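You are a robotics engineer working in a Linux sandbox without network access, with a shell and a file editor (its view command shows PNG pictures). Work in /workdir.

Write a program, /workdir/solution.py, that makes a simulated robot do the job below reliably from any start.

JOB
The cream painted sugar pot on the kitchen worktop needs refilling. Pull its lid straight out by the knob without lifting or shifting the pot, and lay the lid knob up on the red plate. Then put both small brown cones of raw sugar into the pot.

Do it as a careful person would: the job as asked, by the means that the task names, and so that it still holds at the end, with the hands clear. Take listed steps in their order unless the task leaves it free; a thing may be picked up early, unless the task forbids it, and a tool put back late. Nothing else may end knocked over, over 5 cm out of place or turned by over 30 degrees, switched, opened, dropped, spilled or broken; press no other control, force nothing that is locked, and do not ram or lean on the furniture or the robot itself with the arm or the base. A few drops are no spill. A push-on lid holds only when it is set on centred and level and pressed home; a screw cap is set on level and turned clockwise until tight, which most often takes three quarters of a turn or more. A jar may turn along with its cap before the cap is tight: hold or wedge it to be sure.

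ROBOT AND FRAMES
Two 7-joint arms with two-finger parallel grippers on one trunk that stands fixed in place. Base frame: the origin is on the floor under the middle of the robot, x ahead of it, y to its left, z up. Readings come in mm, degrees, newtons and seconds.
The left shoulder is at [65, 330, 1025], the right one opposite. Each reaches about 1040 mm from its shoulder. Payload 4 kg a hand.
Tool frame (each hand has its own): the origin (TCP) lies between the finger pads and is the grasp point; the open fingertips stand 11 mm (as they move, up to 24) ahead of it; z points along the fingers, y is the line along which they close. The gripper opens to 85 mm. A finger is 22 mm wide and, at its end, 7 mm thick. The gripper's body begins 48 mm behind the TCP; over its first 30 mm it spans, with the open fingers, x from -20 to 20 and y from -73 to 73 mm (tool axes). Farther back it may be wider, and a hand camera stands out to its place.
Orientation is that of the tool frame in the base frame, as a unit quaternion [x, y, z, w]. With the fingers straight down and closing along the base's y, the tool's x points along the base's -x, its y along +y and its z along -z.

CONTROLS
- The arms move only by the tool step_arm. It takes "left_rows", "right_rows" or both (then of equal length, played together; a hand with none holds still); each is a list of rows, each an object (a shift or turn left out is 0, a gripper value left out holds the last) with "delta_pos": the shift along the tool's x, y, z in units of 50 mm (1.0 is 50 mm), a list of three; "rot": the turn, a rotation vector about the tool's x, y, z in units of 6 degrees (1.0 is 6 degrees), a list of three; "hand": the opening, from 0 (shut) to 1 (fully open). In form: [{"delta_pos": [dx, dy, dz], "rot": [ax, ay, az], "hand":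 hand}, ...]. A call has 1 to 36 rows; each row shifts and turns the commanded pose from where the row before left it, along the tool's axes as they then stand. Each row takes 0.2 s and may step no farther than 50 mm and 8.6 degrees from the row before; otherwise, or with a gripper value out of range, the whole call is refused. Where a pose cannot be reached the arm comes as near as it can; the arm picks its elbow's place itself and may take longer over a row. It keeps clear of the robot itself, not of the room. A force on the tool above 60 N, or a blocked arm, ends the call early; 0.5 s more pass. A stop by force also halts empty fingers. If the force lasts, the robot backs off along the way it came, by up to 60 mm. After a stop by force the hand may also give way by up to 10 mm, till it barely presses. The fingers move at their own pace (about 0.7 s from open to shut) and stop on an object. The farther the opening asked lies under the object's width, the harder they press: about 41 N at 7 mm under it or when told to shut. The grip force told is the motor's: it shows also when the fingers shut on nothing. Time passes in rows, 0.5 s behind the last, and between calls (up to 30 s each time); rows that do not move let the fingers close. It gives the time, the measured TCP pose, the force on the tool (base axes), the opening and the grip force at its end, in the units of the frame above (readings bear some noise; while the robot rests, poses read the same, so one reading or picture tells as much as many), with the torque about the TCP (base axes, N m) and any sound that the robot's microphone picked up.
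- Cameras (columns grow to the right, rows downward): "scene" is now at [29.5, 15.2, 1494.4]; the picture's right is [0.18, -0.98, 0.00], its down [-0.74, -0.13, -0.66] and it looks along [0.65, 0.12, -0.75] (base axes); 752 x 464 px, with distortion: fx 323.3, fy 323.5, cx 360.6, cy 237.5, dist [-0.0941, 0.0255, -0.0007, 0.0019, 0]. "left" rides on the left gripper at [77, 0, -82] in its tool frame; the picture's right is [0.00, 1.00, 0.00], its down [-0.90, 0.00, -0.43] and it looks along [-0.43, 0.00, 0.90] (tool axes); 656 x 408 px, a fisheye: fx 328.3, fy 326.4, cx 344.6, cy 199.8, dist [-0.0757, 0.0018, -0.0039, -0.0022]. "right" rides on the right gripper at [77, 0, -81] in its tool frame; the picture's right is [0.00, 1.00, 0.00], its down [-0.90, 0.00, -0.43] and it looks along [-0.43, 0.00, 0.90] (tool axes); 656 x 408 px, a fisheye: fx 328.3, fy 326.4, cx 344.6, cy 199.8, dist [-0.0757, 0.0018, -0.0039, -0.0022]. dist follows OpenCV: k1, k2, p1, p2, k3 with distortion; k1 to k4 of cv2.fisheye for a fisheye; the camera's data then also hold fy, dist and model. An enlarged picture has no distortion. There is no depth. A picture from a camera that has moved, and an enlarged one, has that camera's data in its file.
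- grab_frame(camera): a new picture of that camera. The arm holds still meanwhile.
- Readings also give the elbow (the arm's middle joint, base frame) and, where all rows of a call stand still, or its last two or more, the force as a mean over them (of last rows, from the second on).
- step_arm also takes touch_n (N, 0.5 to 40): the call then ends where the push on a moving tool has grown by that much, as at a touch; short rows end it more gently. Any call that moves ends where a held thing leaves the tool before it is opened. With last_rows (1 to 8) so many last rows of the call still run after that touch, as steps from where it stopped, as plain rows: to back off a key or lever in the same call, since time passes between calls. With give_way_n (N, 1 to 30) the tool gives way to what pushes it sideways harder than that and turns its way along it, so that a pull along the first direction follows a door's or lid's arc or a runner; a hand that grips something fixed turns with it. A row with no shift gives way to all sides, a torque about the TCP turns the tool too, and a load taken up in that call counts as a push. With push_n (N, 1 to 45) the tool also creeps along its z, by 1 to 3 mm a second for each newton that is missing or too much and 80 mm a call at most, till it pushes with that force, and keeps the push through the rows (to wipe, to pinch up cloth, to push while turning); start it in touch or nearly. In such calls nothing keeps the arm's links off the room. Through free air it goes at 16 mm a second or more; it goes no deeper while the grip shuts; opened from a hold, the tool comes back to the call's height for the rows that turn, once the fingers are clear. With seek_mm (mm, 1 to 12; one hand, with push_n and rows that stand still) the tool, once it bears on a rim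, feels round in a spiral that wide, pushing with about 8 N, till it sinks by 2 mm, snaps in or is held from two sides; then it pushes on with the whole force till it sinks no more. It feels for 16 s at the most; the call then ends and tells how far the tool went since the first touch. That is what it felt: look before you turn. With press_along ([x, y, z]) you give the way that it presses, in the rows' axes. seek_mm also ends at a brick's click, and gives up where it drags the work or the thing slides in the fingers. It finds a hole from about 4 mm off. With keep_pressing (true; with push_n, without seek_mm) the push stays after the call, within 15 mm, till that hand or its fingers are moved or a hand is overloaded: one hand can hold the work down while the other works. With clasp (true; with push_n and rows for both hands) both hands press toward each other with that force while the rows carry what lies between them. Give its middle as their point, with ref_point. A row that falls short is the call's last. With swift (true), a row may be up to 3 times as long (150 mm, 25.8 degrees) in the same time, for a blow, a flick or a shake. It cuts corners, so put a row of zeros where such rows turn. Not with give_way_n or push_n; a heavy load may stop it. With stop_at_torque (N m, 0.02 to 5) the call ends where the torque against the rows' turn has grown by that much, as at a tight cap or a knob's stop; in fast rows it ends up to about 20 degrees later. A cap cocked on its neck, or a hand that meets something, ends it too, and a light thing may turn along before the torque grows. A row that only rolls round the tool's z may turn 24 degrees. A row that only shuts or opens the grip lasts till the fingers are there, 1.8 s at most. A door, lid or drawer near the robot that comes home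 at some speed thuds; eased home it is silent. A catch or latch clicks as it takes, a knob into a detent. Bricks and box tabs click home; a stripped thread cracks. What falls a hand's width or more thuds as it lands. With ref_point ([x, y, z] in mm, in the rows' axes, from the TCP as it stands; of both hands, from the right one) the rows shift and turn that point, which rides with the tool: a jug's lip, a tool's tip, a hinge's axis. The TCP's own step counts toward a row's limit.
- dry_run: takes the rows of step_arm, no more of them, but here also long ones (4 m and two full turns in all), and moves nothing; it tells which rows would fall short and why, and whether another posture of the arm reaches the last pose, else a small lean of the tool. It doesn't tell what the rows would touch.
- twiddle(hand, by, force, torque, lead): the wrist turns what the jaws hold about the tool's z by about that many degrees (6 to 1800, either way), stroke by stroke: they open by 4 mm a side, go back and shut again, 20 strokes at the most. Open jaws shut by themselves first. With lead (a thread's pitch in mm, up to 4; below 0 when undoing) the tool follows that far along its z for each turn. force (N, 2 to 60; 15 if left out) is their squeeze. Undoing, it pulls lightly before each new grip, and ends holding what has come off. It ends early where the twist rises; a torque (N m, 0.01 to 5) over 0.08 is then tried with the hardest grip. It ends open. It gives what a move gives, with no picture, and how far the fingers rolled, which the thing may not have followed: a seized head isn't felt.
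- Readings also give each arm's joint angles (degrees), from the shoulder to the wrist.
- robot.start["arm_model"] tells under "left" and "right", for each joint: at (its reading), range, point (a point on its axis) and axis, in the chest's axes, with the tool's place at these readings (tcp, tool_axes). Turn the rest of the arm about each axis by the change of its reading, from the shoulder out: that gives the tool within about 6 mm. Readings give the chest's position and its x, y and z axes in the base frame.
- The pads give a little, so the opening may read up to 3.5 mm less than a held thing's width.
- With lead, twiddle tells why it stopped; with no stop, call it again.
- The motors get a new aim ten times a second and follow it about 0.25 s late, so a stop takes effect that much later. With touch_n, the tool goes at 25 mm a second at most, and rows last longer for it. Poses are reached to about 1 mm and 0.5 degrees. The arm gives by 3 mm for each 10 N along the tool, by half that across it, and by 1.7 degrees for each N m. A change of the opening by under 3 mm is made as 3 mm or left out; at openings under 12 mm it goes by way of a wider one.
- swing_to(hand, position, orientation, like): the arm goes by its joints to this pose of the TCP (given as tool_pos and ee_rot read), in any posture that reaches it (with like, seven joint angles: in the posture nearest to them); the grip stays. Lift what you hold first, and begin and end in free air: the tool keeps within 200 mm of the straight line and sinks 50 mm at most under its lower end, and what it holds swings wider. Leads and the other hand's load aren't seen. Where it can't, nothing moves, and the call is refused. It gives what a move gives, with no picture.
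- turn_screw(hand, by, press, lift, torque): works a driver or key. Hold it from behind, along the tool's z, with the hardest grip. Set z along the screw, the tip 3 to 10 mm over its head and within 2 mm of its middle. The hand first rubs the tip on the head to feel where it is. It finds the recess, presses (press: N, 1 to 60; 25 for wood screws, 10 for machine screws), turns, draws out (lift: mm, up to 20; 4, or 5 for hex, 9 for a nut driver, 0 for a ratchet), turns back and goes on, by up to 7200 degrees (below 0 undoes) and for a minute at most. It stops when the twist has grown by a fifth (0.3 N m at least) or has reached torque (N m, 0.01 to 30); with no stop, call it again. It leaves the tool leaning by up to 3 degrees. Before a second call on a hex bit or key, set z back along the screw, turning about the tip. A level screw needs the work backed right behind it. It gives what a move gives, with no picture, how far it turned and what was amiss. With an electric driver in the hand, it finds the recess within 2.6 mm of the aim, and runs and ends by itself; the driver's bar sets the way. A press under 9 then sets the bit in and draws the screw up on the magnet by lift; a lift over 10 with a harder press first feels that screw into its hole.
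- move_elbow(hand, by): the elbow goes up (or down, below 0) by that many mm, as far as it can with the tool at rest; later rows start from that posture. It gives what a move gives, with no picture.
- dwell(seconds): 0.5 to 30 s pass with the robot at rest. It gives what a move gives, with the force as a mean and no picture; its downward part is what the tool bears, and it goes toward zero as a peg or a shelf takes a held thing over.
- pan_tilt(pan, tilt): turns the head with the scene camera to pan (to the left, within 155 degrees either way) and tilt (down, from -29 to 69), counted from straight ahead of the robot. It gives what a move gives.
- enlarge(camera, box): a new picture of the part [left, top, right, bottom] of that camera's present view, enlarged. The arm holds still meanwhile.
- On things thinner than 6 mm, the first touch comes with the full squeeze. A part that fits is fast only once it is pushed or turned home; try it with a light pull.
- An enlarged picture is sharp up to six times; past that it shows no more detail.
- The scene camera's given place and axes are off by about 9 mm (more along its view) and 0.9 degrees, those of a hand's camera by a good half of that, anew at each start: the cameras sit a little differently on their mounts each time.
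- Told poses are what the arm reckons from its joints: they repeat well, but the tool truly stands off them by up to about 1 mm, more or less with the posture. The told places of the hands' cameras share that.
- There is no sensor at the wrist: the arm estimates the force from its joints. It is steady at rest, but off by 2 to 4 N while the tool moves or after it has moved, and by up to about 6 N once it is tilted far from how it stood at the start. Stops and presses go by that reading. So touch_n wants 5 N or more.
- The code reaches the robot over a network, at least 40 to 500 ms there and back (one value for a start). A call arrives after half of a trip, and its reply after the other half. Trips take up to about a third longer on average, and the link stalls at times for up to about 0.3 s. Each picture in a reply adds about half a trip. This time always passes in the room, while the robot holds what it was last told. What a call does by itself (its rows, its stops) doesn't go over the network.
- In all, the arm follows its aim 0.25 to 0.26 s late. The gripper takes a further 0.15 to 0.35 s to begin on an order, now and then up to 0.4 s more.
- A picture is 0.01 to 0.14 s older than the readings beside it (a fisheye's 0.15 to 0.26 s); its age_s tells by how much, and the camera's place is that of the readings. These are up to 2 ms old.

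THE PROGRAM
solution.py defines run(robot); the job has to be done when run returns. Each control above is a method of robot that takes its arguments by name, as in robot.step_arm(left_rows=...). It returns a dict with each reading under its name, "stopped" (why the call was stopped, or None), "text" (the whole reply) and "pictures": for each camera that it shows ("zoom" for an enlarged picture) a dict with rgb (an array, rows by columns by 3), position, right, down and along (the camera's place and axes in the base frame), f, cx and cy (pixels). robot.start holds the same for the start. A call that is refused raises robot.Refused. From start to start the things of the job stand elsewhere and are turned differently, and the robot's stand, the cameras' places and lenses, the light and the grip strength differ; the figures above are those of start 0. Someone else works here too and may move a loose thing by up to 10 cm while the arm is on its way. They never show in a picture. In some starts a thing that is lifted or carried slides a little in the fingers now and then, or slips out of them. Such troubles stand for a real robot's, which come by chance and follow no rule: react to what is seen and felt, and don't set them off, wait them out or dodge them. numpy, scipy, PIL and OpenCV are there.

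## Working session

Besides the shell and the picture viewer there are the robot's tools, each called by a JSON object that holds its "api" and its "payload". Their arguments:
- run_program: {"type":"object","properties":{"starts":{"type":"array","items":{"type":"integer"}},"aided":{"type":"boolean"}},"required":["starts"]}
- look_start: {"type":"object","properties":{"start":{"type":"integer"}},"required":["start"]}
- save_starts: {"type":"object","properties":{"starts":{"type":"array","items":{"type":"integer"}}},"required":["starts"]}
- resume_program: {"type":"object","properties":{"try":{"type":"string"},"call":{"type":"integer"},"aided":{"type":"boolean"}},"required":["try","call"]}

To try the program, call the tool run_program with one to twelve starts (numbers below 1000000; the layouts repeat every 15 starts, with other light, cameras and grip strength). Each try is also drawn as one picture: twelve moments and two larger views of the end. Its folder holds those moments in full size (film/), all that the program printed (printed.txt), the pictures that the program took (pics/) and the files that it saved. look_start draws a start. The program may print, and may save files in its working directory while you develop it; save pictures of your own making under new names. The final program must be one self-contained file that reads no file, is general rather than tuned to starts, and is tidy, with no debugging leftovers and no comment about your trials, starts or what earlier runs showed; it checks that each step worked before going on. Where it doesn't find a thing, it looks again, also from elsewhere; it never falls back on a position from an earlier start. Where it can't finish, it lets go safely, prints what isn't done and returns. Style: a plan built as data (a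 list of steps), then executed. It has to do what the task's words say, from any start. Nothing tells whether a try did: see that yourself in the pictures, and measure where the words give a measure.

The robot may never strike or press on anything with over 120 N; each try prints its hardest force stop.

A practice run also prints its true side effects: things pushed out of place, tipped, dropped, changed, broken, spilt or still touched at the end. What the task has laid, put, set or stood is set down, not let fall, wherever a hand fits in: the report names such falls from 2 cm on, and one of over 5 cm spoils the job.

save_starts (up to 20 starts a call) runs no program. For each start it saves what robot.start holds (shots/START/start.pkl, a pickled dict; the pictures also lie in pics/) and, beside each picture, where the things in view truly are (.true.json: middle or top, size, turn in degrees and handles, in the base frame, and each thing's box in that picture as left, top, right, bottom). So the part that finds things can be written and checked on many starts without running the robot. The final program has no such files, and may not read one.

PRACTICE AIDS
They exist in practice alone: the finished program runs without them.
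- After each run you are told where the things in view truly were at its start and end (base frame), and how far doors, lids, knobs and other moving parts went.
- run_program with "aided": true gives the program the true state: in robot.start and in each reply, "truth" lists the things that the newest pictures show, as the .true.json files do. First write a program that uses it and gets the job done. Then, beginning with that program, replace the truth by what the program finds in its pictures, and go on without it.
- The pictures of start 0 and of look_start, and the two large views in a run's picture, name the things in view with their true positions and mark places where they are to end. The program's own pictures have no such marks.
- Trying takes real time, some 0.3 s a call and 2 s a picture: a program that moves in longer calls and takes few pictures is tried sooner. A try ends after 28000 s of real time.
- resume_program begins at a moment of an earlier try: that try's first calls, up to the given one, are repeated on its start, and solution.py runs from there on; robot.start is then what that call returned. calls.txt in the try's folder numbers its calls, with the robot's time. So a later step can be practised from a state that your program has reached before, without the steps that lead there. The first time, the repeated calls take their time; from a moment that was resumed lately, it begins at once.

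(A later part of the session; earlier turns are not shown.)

{"api": "run_program", "payload": {"starts": [1012,1013,1014,5021,17342,48215,90417,123457,250013,411119,700684,987650], "aided": false}}

```text
start 1012: the program ran to its end; ended at 125 s after 79 calls; force stops 0; side effects: none; picture: runs/036_start1012/film.png
truly, at the start (base frame, mm): sugar pot lid middle [751.0, 444.0, 1022.0], turned -62.0 degrees; stall plate middle [768.0, 217.0, 918.0], turned -135.0 degrees; small cone of raw sugar middle [596.0, 442.0, 928.0], turned 169.0 degrees; painted sugar pot middle [751.0, 444.0, 956.0], turned -62.0 degrees; small cone of raw sugar middle [564.0, 398.0, 928.0], turned -139.0 degrees; back right burner knob middle [300.0, 498.0, 845.0], turned to -0.0 degrees (shut 0.0, open 160.0); front right burner knob middle [229.0, 569.0, 845.0], turned to 0.0 degrees (shut 0.0, open 160.0)
truly, at the end (base frame, mm): sugar pot lid middle [767.0, 216.0, 936.0], turned -80.0 degrees; stall plate middle [768.0, 217.0, 918.0], turned -135.0 degrees; small cone of raw sugar middle [738.0, 435.0, 933.0], turned 127.0 degrees; painted sugar pot middle [751.0, 444.0, 956.0], turned -62.0 degrees; small cone of raw sugar middle [768.0, 447.0, 934.0], turned -104.0 degrees; tub lid middle [648.0, 605.0, 1066.0], turned -135.0 degrees; hand gel pump middle [799.0, 545.0, 1172.0], slid to -0.0 (shut 0.0, open 14.0); storage tub middle [648.0, 605.0, 985.0], turned -135.0 degrees; jar of mayonnaise middle [340.0, -467.0, 845.0], turned -115.0 degrees; back right burner knob middle [300.0, 498.0, 845.0], turned to -0.0 degrees (shut 0.0, open 160.0); hand gel bottle middle [810.0, 556.0, 1020.0], turned -45.0 degrees
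truly, parts that move: back right burner knob turns from 0 (shut) to 160 (open) degrees: -0 at the start, -0 to -0 on the way, -0 at the end; front right burner knob turns from 0 (shut) to 160 (open) degrees: 0 at the start, 0 to 0 on the way, 0 at the end; hand gel pump slides from 0 (shut) to 14 (open) mm: -0 at the start, -0 to -0 on the way, -0 at the end
Done: the lid lies on the plate and both cones are in the pot.

start 1013: the program ran to its end; ended at 110 s after 79 calls; force stops 0; side effects: none; picture: runs/036_start1013/film.png
truly, at the start (base frame, mm): sugar pot lid middle [749.0, 367.0, 1022.0], turned -135.0 degrees; stall plate middle [742.0, 190.0, 918.0], turned -135.0 degrees; small cone of raw sugar middle [535.0, 260.0, 928.0], turned 62.0 degrees; painted sugar pot middle [749.0, 367.0, 956.0], turned -135.0 degrees; small cone of raw sugar middle [546.0, 475.0, 928.0], turned 46.0 degrees; tub lid middle [621.0, 579.0, 1066.0], turned -135.0 degrees; back right burner knob middle [265.0, 463.0, 845.0], turned to -0.0 degrees (shut 0.0, open 160.0); storage tub middle [621.0, 579.0, 985.0], turned -135.0 degrees; front right burner knob middle [194.0, 534.0, 845.0], turned to 0.0 degrees (shut 0.0, open 160.0); hand gel pump middle [773.0, 518.0, 1172.0], slid to -0.0 (shut 0.0, open 14.0)
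truly, at the end (base frame, mm): sugar pot lid middle [742.0, 191.0, 936.0], turned -150.0 degrees; stall plate middle [742.0, 190.0, 918.0], turned -135.0 degrees; small cone of raw sugar middle [757.0, 371.0, 968.0], turned 74.0 degrees; painted sugar pot middle [749.0, 367.0, 956.0], turned -135.0 degrees; small cone of raw sugar middle [762.0, 369.0, 932.0], turned 47.0 degrees; tub lid middle [621.0, 579.0, 1066.0], turned -135.0 degrees; hand gel pump middle [773.0, 518.0, 1172.0], slid to -0.0 (shut 0.0, open 14.0); storage tub middle [621.0, 579.0, 985.0], turned -135.0 degrees; back right burner knob middle [265.0, 463.0, 845.0], turned to -0.0 degrees (shut 0.0, open 160.0); hand gel bottle middle [784.0, 530.0, 1020.0], turned -45.0 degrees; jar of mayonnaise middle [304.0, -502.0, 845.0], turned -115.0 degrees
truly, parts that move: back right burner knob turns from 0 (shut) to 160 (open) degrees: -0 at the start, -0 to -0 on the way, -0 at the end; front right burner knob turns from 0 (shut) to 160 (open) degrees: 0 at the start, 0 to 0 on the way, 0 at the end; hand gel pump slides from 0 (shut) to 14 (open) mm: -0 at the start, -0 to -0 on the way, -0 at the end; back middle burner knob turns from 0 (shut) to 160 (open) degrees: 0 at the start, 0 to 0 on the way, 0 at the end
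Done: the lid lies on the plate and both cones are in the pot.

start 1014: the program ran to its end; ended at 142 s after 79 calls; force stops 0; side effects: none; picture: runs/036_start1014/film.png
truly, at the start (base frame, mm): sugar pot lid middle [781.0, 452.0, 1022.0], turned 144.0 degrees; stall plate middle [745.0, 182.0, 918.0], turned 40.0 degrees; small cone of raw sugar middle [692.0, 356.0, 928.0], turned -144.0 degrees; painted sugar pot middle [781.0, 452.0, 956.0], turned 144.0 degrees; small cone of raw sugar middle [602.0, 477.0, 928.0], turned -150.0 degrees; back right burner knob middle [265.0, 463.0, 845.0], turned to -0.0 degrees (shut 0.0, open 160.0); front right burner knob middle [194.0, 534.0, 845.0], turned to 0.0 degrees (shut 0.0, open 160.0)
truly, at the end (base frame, mm): sugar pot lid middle [745.0, 182.0, 936.0], turned 122.0 degrees; stall plate middle [745.0, 182.0, 918.0], turned 40.0 degrees; small cone of raw sugar middle [766.0, 448.0, 933.0], turned -135.0 degrees; painted sugar pot middle [781.0, 452.0, 956.0], turned 144.0 degrees; small cone of raw sugar middle [796.0, 459.0, 934.0], turned -159.0 degrees; tub lid middle [657.0, 615.0, 1066.0], turned -135.0 degrees; storage tub middle [657.0, 615.0, 985.0], turned -135.0 degrees; jar of mayonnaise middle [304.0, -502.0, 845.0], turned -115.0 degrees; back right burner knob middle [265.0, 463.0, 845.0], turned to -0.0 degrees (shut 0.0, open 160.0)
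truly, parts that move: back right burner knob turns from 0 (shut) to 160 (open) degrees: -0 at the start, -0 to -0 on the way, -0 at the end; front right burner knob turns from 0 (shut) to 160 (open) degrees: 0 at the start, 0 to 0 on the way, 0 at the end; hand gel pump slides from 0 (shut) to 14 (open) mm: -0 at the start, -0 to -0 on the way, -0 at the end
Done: the lid lies on the plate and both cones are in the pot.

start 5021: the program ran to its end; ended at 116 s after 80 calls; force stops 0; side effects: none; picture: runs/036_start5021/film.png
truly, at the start (base frame, mm): sugar pot lid middle [753.0, 445.0, 1022.0], turned 47.0 degrees; stall plate middle [786.0, 246.0, 918.0], turned -135.0 degrees; small cone of raw sugar middle [650.0, 407.0, 928.0], turned 60.0 degrees; painted sugar pot middle [753.0, 445.0, 956.0], turned 47.0 degrees; small cone of raw sugar middle [611.0, 528.0, 928.0], turned -44.0 degrees; back right burner knob middle [300.0, 498.0, 845.0], turned to -0.0 degrees (shut 0.0, open 160.0); front right burner knob middle [229.0, 569.0, 845.0], turned to 0.0 degrees (shut 0.0, open 160.0); tub lid middle [666.0, 635.0, 1066.0], turned -135.0 degrees
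truly, at the end (base frame, mm): sugar pot lid middle [786.0, 249.0, 936.0], turned 31.0 degrees; stall plate middle [786.0, 246.0, 918.0], turned -135.0 degrees; small cone of raw sugar middle [739.0, 449.0, 932.0], turned 56.0 degrees; painted sugar pot middle [753.0, 445.0, 956.0], turned 47.0 degrees; small cone of raw sugar middle [768.0, 437.0, 934.0], turned -109.0 degrees; tub lid middle [666.0, 635.0, 1066.0], turned -135.0 degrees; jar of mayonnaise middle [339.0, -467.0, 845.0], turned -115.0 degrees; storage tub middle [666.0, 635.0, 985.0], turned -135.0 degrees; back right burner knob middle [300.0, 498.0, 845.0], turned to -0.0 degrees (shut 0.0, open 160.0)
truly, parts that move: back right burner knob turns from 0 (shut) to 160 (open) degrees: -0 at the start, -0 to -0 on the way, -0 at the end; front right burner knob turns from 0 (shut) to 160 (open) degrees: 0 at the start, 0 to 0 on the way, 0 at the end; hand gel pump slides from 0 (shut) to 14 (open) mm: -0 at the start, -0 to -0 on the way, -0 at the end
Done: the lid lies on the plate and both cones are in the pot.

start 17342: the program ran to its end; ended at 108 s after 80 calls; force stops 0; side effects: none; picture: runs/036_start17342/film.png
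truly, at the start (base frame, mm): sugar pot lid middle [733.0, 351.0, 1022.0], turned -135.0 degrees; stall plate middle [725.0, 174.0, 918.0], turned -135.0 degrees; small cone of raw sugar middle [409.0, 374.0, 928.0], turned -138.0 degrees; painted sugar pot middle [733.0, 351.0, 956.0], turned -135.0 degrees; small cone of raw sugar middle [590.0, 369.0, 928.0], turned 37.0 degrees; tub lid middle [605.0, 563.0, 1066.0], turned -135.0 degrees; back right burner knob middle [265.0, 463.0, 845.0], turned to -0.0 degrees (shut 0.0, open 160.0); storage tub middle [605.0, 563.0, 985.0], turned -135.0 degrees; front right burner knob middle [194.0, 534.0, 845.0], turned to 0.0 degrees (shut 0.0, open 160.0); hand gel pump middle [757.0, 502.0, 1172.0], slid to -0.0 (shut 0.0, open 14.0); back middle burner knob middle [120.0, 608.0, 845.0], turned to 0.0 degrees (shut 0.0, open 160.0)
truly, at the end (base frame, mm): sugar pot lid middle [726.0, 175.0, 936.0], turned -150.0 degrees; stall plate middle [726.0, 174.0, 918.0], turned -135.0 degrees; small cone of raw sugar middle [748.0, 344.0, 934.0], turned -112.0 degrees; painted sugar pot middle [733.0, 351.0, 956.0], turned -135.0 degrees; small cone of raw sugar middle [719.0, 357.0, 932.0], turned 30.0 degrees; tub lid middle [605.0, 563.0, 1066.0], turned -135.0 degrees; hand gel pump middle [757.0, 502.0, 1172.0], slid to -0.0 (shut 0.0, open 14.0); storage tub middle [605.0, 563.0, 985.0], turned -135.0 degrees; jar of mayonnaise middle [304.0, -502.0, 845.0], turned -115.0 degrees; back right burner knob middle [265.0, 463.0, 845.0], turned to -0.0 degrees (shut 0.0, open 160.0); hand gel bottle middle [768.0, 513.0, 1020.0], turned -45.0 degrees
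truly, parts that move: back right burner knob turns from 0 (shut) to 160 (open) degrees: -0 at the start, -0 to -0 on the way, -0 at the end; front right burner knob turns from 0 (shut) to 160 (open) degrees: 0 at the start, 0 to 0 on the way, 0 at the end; hand gel pump slides from 0 (shut) to 14 (open) mm: -0 at the start, -0 to -0 on the way, -0 at the end; back middle burner knob turns from 0 (shut) to 160 (open) degrees: 0 at the start, 0 to 0 on the way, 0 at the end
Done: the lid lies on the plate and both cones are in the pot.

start 48215: the program ran to its end; ended at 169 s after 119 calls; force stops 0; side effects: none; picture: runs/036_start48215/film.png
truly, at the start (base frame, mm): sugar pot lid middle [711.0, 405.0, 1022.0], turned -65.0 degrees; stall plate middle [778.0, 188.0, 918.0], turned -124.0 degrees; small cone of raw sugar middle [531.0, 272.0, 928.0], turned -44.0 degrees; painted sugar pot middle [711.0, 405.0, 956.0], turned -65.0 degrees; small cone of raw sugar middle [388.0, 428.0, 928.0], turned 164.0 degrees; back right burner knob middle [265.0, 463.0, 845.0], turned to -0.0 degrees (shut 0.0, open 160.0); front right burner knob middle [194.0, 534.0, 845.0], turned to 0.0 degrees (shut 0.0, open 160.0); tub lid middle [653.0, 611.0, 1066.0], turned -135.0 degrees; back middle burner knob middle [120.0, 608.0, 845.0], turned to 0.0 degrees (shut 0.0, open 160.0); storage tub middle [653.0, 611.0, 985.0], turned -135.0 degrees
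truly, at the end (base frame, mm): sugar pot lid middle [779.0, 189.0, 936.0], turned -83.0 degrees; stall plate middle [779.0, 188.0, 918.0], turned -124.0 degrees; small cone of raw sugar middle [697.0, 407.0, 928.0], turned -26.0 degrees; painted sugar pot middle [711.0, 406.0, 956.0], turned -66.0 degrees; small cone of raw sugar middle [726.0, 394.0, 936.0], turned -145.0 degrees; tub lid middle [653.0, 611.0, 1066.0], turned -135.0 degrees; storage tub middle [653.0, 611.0, 985.0], turned -135.0 degrees; back right burner knob middle [265.0, 463.0, 845.0], turned to -0.0 degrees (shut 0.0, open 160.0); jar of mayonnaise middle [304.0, -502.0, 845.0], turned -115.0 degrees
truly, parts that move: back right burner knob turns from 0 (shut) to 160 (open) degrees: -0 at the start, -0 to -0 on the way, -0 at the end; front right burner knob turns from 0 (shut) to 160 (open) degrees: 0 at the start, 0 to 0 on the way, 0 at the end; back middle burner knob turns from 0 (shut) to 160 (open) degrees: 0 at the start, 0 to 0 on the way, 0 at the end; hand gel pump slides from 0 (shut) to 14 (open) mm: -0 at the start, -0 to -0 on the way, -0 at the end; oven knob turns from 0 (shut) to 210 (open) degrees: -0 at the start, -0 to -0 on the way, -0 at the end
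put the first cone into the pot: the cone has moved
the cone slipped out of the fingers near the rim
put the first cone into the pot: no new cone shows in the pot
Done: the lid lies on the plate and both cones are in the pot.

start 90417: the program ran to its end; ended at 109 s after 79 calls; force stops 0; side effects: none; picture: runs/036_start90417/film.png
truly, at the start (base frame, mm): sugar pot lid middle [775.0, 393.0, 1022.0], turned -135.0 degrees; stall plate middle [735.0, 197.0, 918.0], turned -48.0 degrees; small cone of raw sugar middle [583.0, 449.0, 928.0], turned 146.0 degrees; painted sugar pot middle [775.0, 393.0, 956.0], turned -135.0 degrees; small cone of raw sugar middle [551.0, 313.0, 928.0], turned -180.0 degrees; back right burner knob middle [300.0, 498.0, 845.0], turned to -0.0 degrees (shut 0.0, open 160.0); front right burner knob middle [229.0, 569.0, 845.0], turned to 0.0 degrees (shut 0.0, open 160.0); tub lid middle [648.0, 605.0, 1066.0], turned -135.0 degrees; back middle burner knob middle [155.0, 643.0, 845.0], turned to 0.0 degrees (shut 0.0, open 160.0); storage tub middle [648.0, 605.0, 985.0], turned -135.0 degrees
truly, at the end (base frame, mm): sugar pot lid middle [737.0, 199.0, 936.0], turned -152.0 degrees; stall plate middle [735.0, 197.0, 918.0], turned -48.0 degrees; small cone of raw sugar middle [760.0, 391.0, 932.0], turned 126.0 degrees; painted sugar pot middle [775.0, 393.0, 956.0], turned -135.0 degrees; small cone of raw sugar middle [796.0, 397.0, 938.0], turned -173.0 degrees; tub lid middle [648.0, 605.0, 1066.0], turned -135.0 degrees; jar of mayonnaise middle [340.0, -467.0, 845.0], turned -115.0 degrees; storage tub middle [648.0, 605.0, 985.0], turned -135.0 degrees; back right burner knob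 middle [300.0, 498.0, 845.0], turned to -0.0 degrees (shut 0.0, open 160.0)
truly, parts that move: back right burner knob turns from 0 (shut) to 160 (open) degrees: -0 at the start, -0 to -0 on the way, -0 at the end; front right burner knob turns from 0 (shut) to 160 (open) degrees: 0 at the start, 0 to 0 on the way, 0 at the end; back middle burner knob turns from 0 (shut) to 160 (open) degrees: 0 at the start, 0 to 0 on the way, 0 at the end; hand gel pump slides from 0 (shut) to 14 (open) mm: -0 at the start, -0 to -0 on the way, -0 at the end
Done: the lid lies on the plate and both cones are in the pot.

start 123457: the program ran to its end; ended at 123 s after 89 calls; force stops 0; side effects: none; picture: runs/036_start123457/film.png
truly, at the start (base frame, mm): sugar pot lid middle [751.0, 444.0, 1022.0], turned -62.0 degrees; stall plate middle [768.0, 216.0, 918.0], turned -135.0 degrees; small cone of raw sugar middle [596.0, 442.0, 928.0], turned 169.0 degrees; painted sugar pot middle [751.0, 444.0, 956.0], turned -62.0 degrees; small cone of raw sugar middle [564.0, 397.0, 928.0], turned -139.0 degrees; back right burner knob middle [300.0, 498.0, 845.0], turned to -0.0 degrees (shut 0.0, open 160.0); front right burner knob middle [229.0, 569.0, 845.0], turned to 0.0 degrees (shut 0.0, open 160.0); tub lid middle [648.0, 605.0, 1066.0], turned -135.0 degrees; storage tub middle [648.0, 605.0, 985.0], turned -135.0 degrees; back middle burner knob middle [155.0, 643.0, 845.0], turned to 0.0 degrees (shut 0.0, open 160.0)
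truly, at the end (base frame, mm): sugar pot lid middle [767.0, 215.0, 936.0], turned -77.0 degrees; stall plate middle [768.0, 216.0, 918.0], turned -135.0 degrees; small cone of raw sugar middle [736.0, 445.0, 932.0], turned 111.0 degrees; painted sugar pot middle [751.0, 444.0, 956.0], turned -62.0 degrees; small cone of raw sugar middle [768.0, 446.0, 934.0], turned -95.0 degrees; tub lid middle [648.0, 605.0, 1066.0], turned -135.0 degrees; storage tub middle [648.0, 605.0, 985.0], turned -135.0 degrees; jar of mayonnaise middle [339.0, -467.0, 845.0], turned -115.0 degrees; back right burner knob middle [300.0, 498.0, 845.0], turned to -0.0 degrees (shut 0.0, open 160.0); hand gel bottle middle [810.0, 556.0, 1020.0], turned -45.0 degrees
truly, parts that move: back right burner knob turns from 0 (shut) to 160 (open) degrees: -0 at the start, -0 to -0 on the way, -0 at the end; front right burner knob turns from 0 (shut) to 160 (open) degrees: 0 at the start, 0 to 0 on the way, 0 at the end; back middle burner knob turns from 0 (shut) to 160 (open) degrees: 0 at the start, 0 to 0 on the way, 0 at the end; hand gel pump slides from 0 (shut) to 14 (open) mm: -0 at the start, -0 to -0 on the way, -0 at the end
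lay the lid on the plate: it slipped out of the fingers
Done: the lid lies on the plate and both cones are in the pot.

start 250013: the program ran to its end; ended at 106 s after 79 calls; force stops 0; side effects: none; picture: runs/036_start250013/film.png
truly, at the start (base frame, mm): sugar pot lid middle [749.0, 367.0, 1022.0], turned -135.0 degrees; stall plate middle [742.0, 190.0, 918.0], turned -135.0 degrees; small cone of raw sugar middle [535.0, 260.0, 928.0], turned 62.0 degrees; painted sugar pot middle [749.0, 367.0, 956.0], turned -135.0 degrees; small cone of raw sugar middle [546.0, 475.0, 928.0], turned 46.0 degrees
truly, at the end (base frame, mm): sugar pot lid middle [744.0, 192.0, 936.0], turned -150.0 degrees; stall plate middle [742.0, 190.0, 918.0], turned -135.0 degrees; small cone of raw sugar middle [736.0, 379.0, 935.0], turned 31.0 degrees; painted sugar pot middle [748.0, 367.0, 956.0], turned -135.0 degrees; small cone of raw sugar middle [750.0, 351.0, 928.0], turned -104.0 degrees; tub lid middle [621.0, 579.0, 1066.0], turned -135.0 degrees; hand gel pump middle [773.0, 518.0, 1172.0], slid to -0.0 (shut 0.0, open 14.0); storage tub middle [621.0, 579.0, 985.0], turned -135.0 degrees; back right burner knob middle [265.0, 463.0, 845.0], turned to -0.0 degrees (shut 0.0, open 160.0); hand gel bottle middle [784.0, 530.0, 1020.0], turned -45.0 degrees; jar of mayonnaise middle [304.0, -502.0, 845.0], turned -115.0 degrees
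truly, parts that move: hand gel pump slides from 0 (shut) to 14 (open) mm: -0 at the start, -0 to -0 on the way, -0 at the end; back right burner knob turns from 0 (shut) to 160 (open) degrees: -0 at the start, -0 to -0 on the way, -0 at the end; front right burner knob turns from 0 (shut) to 160 (open) degrees: 0 at the start, 0 to 0 on the way, 0 at the end; back middle burner knob turns from 0 (shut) to 160 (open) degrees: 0 at the start, 0 to 0 on the way, 0 at the end
Done: the lid lies on the plate and both cones are in the pot.

start 411119: the program ran to its end; ended at 100 s after 79 calls; force stops 0; side effects: none; picture: runs/036_start411119/film.png
truly, at the start (base frame, mm): sugar pot lid middle [732.0, 351.0, 1022.0], turned -135.0 degrees; stall plate middle [725.0, 174.0, 918.0], turned -135.0 degrees; small cone of raw sugar middle [593.0, 271.0, 928.0], turned 78.0 degrees; painted sugar pot middle [732.0, 351.0, 956.0], turned -135.0 degrees; small cone of raw sugar middle [614.0, 382.0, 928.0], turned -79.0 degrees; back right burner knob middle [265.0, 463.0, 845.0], turned to -0.0 degrees (shut 0.0, open 160.0); tub lid middle [605.0, 563.0, 1066.0], turned -135.0 degrees; storage tub middle [605.0, 563.0, 985.0], turned -135.0 degrees; front right burner knob middle [194.0, 534.0, 845.0], turned to 0.0 degrees (shut 0.0, open 160.0)
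truly, at the end (base frame, mm): sugar pot lid middle [727.0, 176.0, 936.0], turned -150.0 degrees; stall plate middle [725.0, 174.0, 918.0], turned -135.0 degrees; small cone of raw sugar middle [749.0, 353.0, 934.0], turned 93.0 degrees; painted sugar pot middle [733.0, 351.0, 956.0], turned -135.0 degrees; small cone of raw sugar middle [717.0, 350.0, 932.0], turned -72.0 degrees; tub lid middle [605.0, 563.0, 1066.0], turned -135.0 degrees; storage tub middle [605.0, 563.0, 985.0], turned -135.0 degrees; back right burner knob middle [265.0, 463.0, 845.0], turned to -0.0 degrees (shut 0.0, open 160.0); jar of mayonnaise middle [304.0, -502.0, 845.0], turned -115.0 degrees; hand gel bottle middle [768.0, 514.0, 1020.0], turned -45.0 degrees
truly, parts that move: back right burner knob turns from 0 (shut) to 160 (open) degrees: -0 at the start, -0 to -0 on the way, -0 at the end; front right burner knob turns from 0 (shut) to 160 (open) degrees: 0 at the start, 0 to 0 on the way, 0 at the end; hand gel pump slides from 0 (shut) to 14 (open) mm: -0 at the start, -0 to -0 on the way, -0 at the end
Done: the lid lies on the plate and both cones are in the pot.

start 700684: the program ran to its end; ended at 184 s after 101 calls; force stops 0; side effects: none; picture: runs/036_start700684/film.png
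truly, at the start (base frame, mm): sugar pot lid middle [768.0, 386.0, 1022.0], turned -135.0 degrees; stall plate middle [761.0, 209.0, 918.0], turned -135.0 degrees; small cone of raw sugar middle [614.0, 305.0, 928.0], turned -139.0 degrees; painted sugar pot middle [768.0, 386.0, 956.0], turned -135.0 degrees; small cone of raw sugar middle [557.0, 395.0, 928.0], turned -171.0 degrees; tub lid middle [641.0, 598.0, 1066.0], turned -135.0 degrees; back right burner knob middle [300.0, 498.0, 845.0], turned to -0.0 degrees (shut 0.0, open 160.0); storage tub middle [641.0, 598.0, 985.0], turned -135.0 degrees; front right burner knob middle [229.0, 569.0, 845.0], turned to 0.0 degrees (shut 0.0, open 160.0); hand gel pump middle [792.0, 537.0, 1172.0], slid to -0.0 (shut 0.0, open 14.0)
truly, at the end (base frame, mm): sugar pot lid middle [760.0, 207.0, 936.0], turned -150.0 degrees; stall plate middle [761.0, 209.0, 918.0], turned -135.0 degrees; small cone of raw sugar middle [769.0, 385.0, 932.0], turned -40.0 degrees; painted sugar pot middle [768.0, 386.0, 956.0], turned -135.0 degrees; small cone of raw sugar middle [779.0, 386.0, 968.0], turned -176.0 degrees; tub lid middle [641.0, 598.0, 1066.0], turned -135.0 degrees; jar of mayonnaise middle [339.0, -467.0, 845.0], turned -115.0 degrees; storage tub middle [641.0, 598.0, 985.0], turned -135.0 degrees; back right burner knob middle [300.0, 498.0, 845.0], turned to -0.0 degrees (shut 0.0, open 160.0); hand gel bottle middle [803.0, 549.0, 1020.0], turned -45.0 degrees
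truly, parts that move: back right burner knob turns from 0 (shut) to 160 (open) degrees: -0 at the start, -0 to -0 on the way, -0 at the end; front right burner knob turns from 0 (shut) to 160 (open) degrees: 0 at the start, 0 to 0 on the way, 0 at the end; hand gel pump slides from 0 (shut) to 14 (open) mm: -0 at the start, -0 to -0 on the way, -0 at the end
the cone slipped out of the fingers near the rim
put the first cone into the pot: no new cone shows in the pot
Done: the lid lies on the plate and both cones are in the pot.

start 987650: the program ran to its end; ended at 118 s after 92 calls; force stops 0; side effects: none; picture: runs/036_start987650/film.png
truly, at the start (base frame, mm): sugar pot lid middle [711.0, 405.0, 1022.0], turned -65.0 degrees; stall plate middle [778.0, 188.0, 918.0], turned -124.0 degrees; small cone of raw sugar middle [531.0, 272.0, 928.0], turned -44.0 degrees; painted sugar pot middle [711.0, 405.0, 956.0], turned -65.0 degrees; small cone of raw sugar middle [388.0, 428.0, 928.0], turned 164.0 degrees; back right burner knob middle [265.0, 463.0, 845.0], turned to -0.0 degrees (shut 0.0, open 160.0)
truly, at the end (base frame, mm): sugar pot lid middle [779.0, 188.0, 936.0], turned -84.0 degrees; stall plate middle [779.0, 188.0, 918.0], turned -124.0 degrees; small cone of raw sugar middle [721.0, 415.0, 932.0], turned -49.0 degrees; painted sugar pot middle [711.0, 405.0, 956.0], turned -65.0 degrees; small cone of raw sugar middle [723.0, 408.0, 968.0], turned 154.0 degrees; tub lid middle [653.0, 611.0, 1066.0], turned -135.0 degrees; storage tub middle [653.0, 611.0, 985.0], turned -135.0 degrees; hand gel pump middle [805.0, 550.0, 1172.0], slid to -0.0 (shut 0.0, open 14.0); back right burner knob middle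 [265.0, 463.0, 845.0], turned to -0.0 degrees (shut 0.0, open 160.0); jar of mayonnaise middle [304.0, -502.0, 845.0], turned -115.0 degrees
truly, parts that move: back right burner knob turns from 0 (shut) to 160 (open) degrees: -0 at the start, -0 to -0 on the way, -0 at the end; hand gel pump slides from 0 (shut) to 14 (open) mm: -0 at the start, -0 to -0 on the way, -0 at the end; front right burner knob turns from 0 (shut) to 160 (open) degrees: 0 at the start, 0 to 0 on the way, 0 at the end; back middle burner knob turns from 0 (shut) to 160 (open) degrees: 0 at the start, 0 to 0 on the way, 0 at the end; oven knob turns from 0 (shut) to 210 (open) degrees: -0 at the start, -0 to -0 on the way, -0 at the end
put the first cone into the pot: the cone has moved
Done: the lid lies on the plate and both cones are in the pot.
```

View /workdir/runs/035_start1007/film.png

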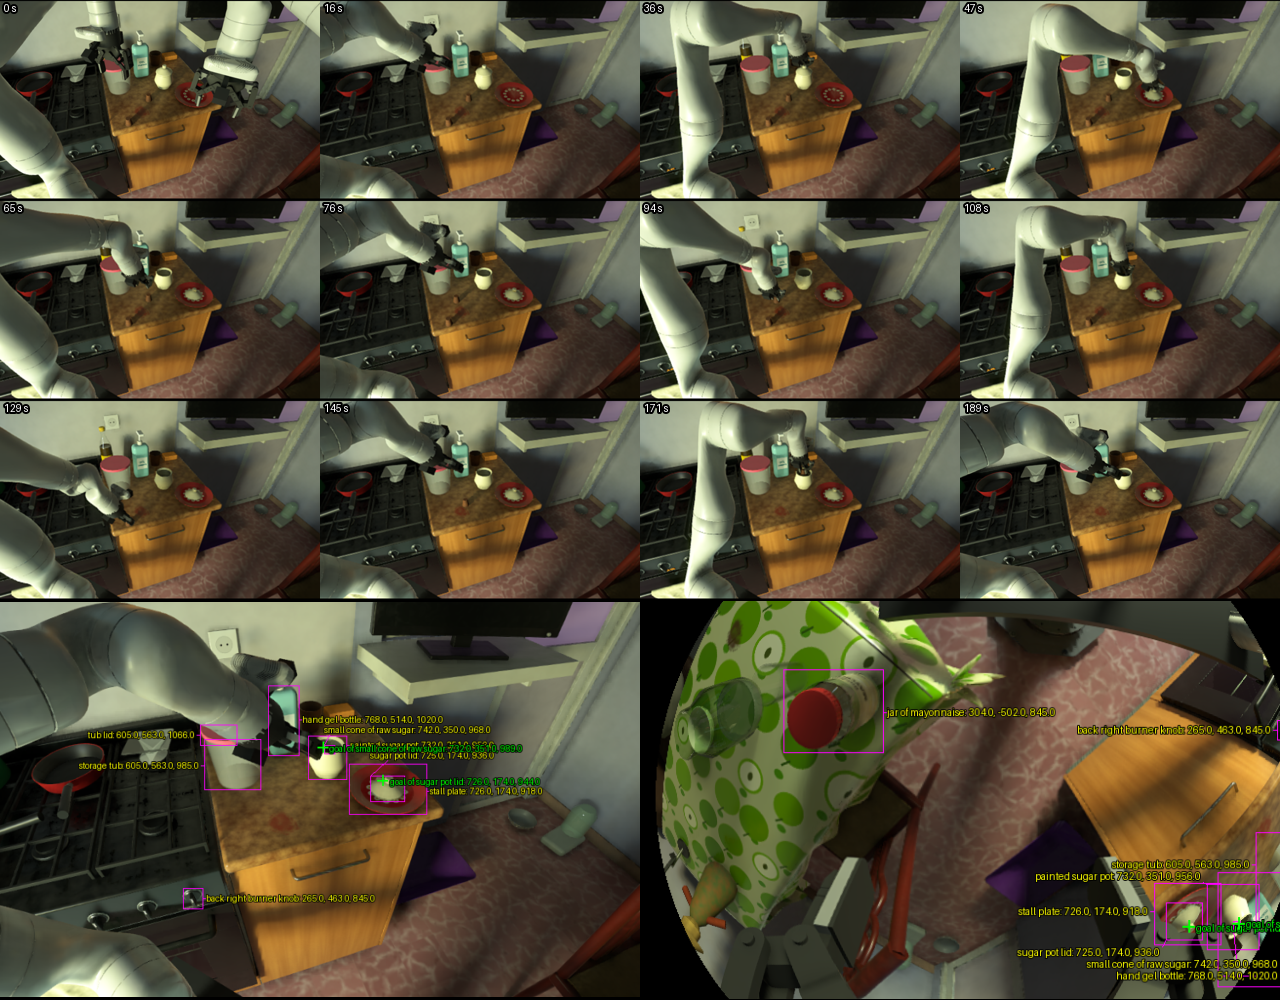

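```bash
cd /workdir; md5sum solution.py; grep -l 'slipped' runs/03[56]_*/printed.txt; grep -h -c 'has moved' runs/03[56]_*/printed.txt | paste -sd+ | sed 's/^/print(/;s/$/)/' | python3; grep -l '^Done' runs/03[56]_*/printed.txt | wc -l
```

```text
951aeb548930592db75e3535015e3681  solution.py
runs/035_start1007/printed.txt
runs/035_start1010/printed.txt
runs/036_start123457/printed.txt
runs/036_start48215/printed.txt
runs/036_start700684/printed.txt
11
24
```

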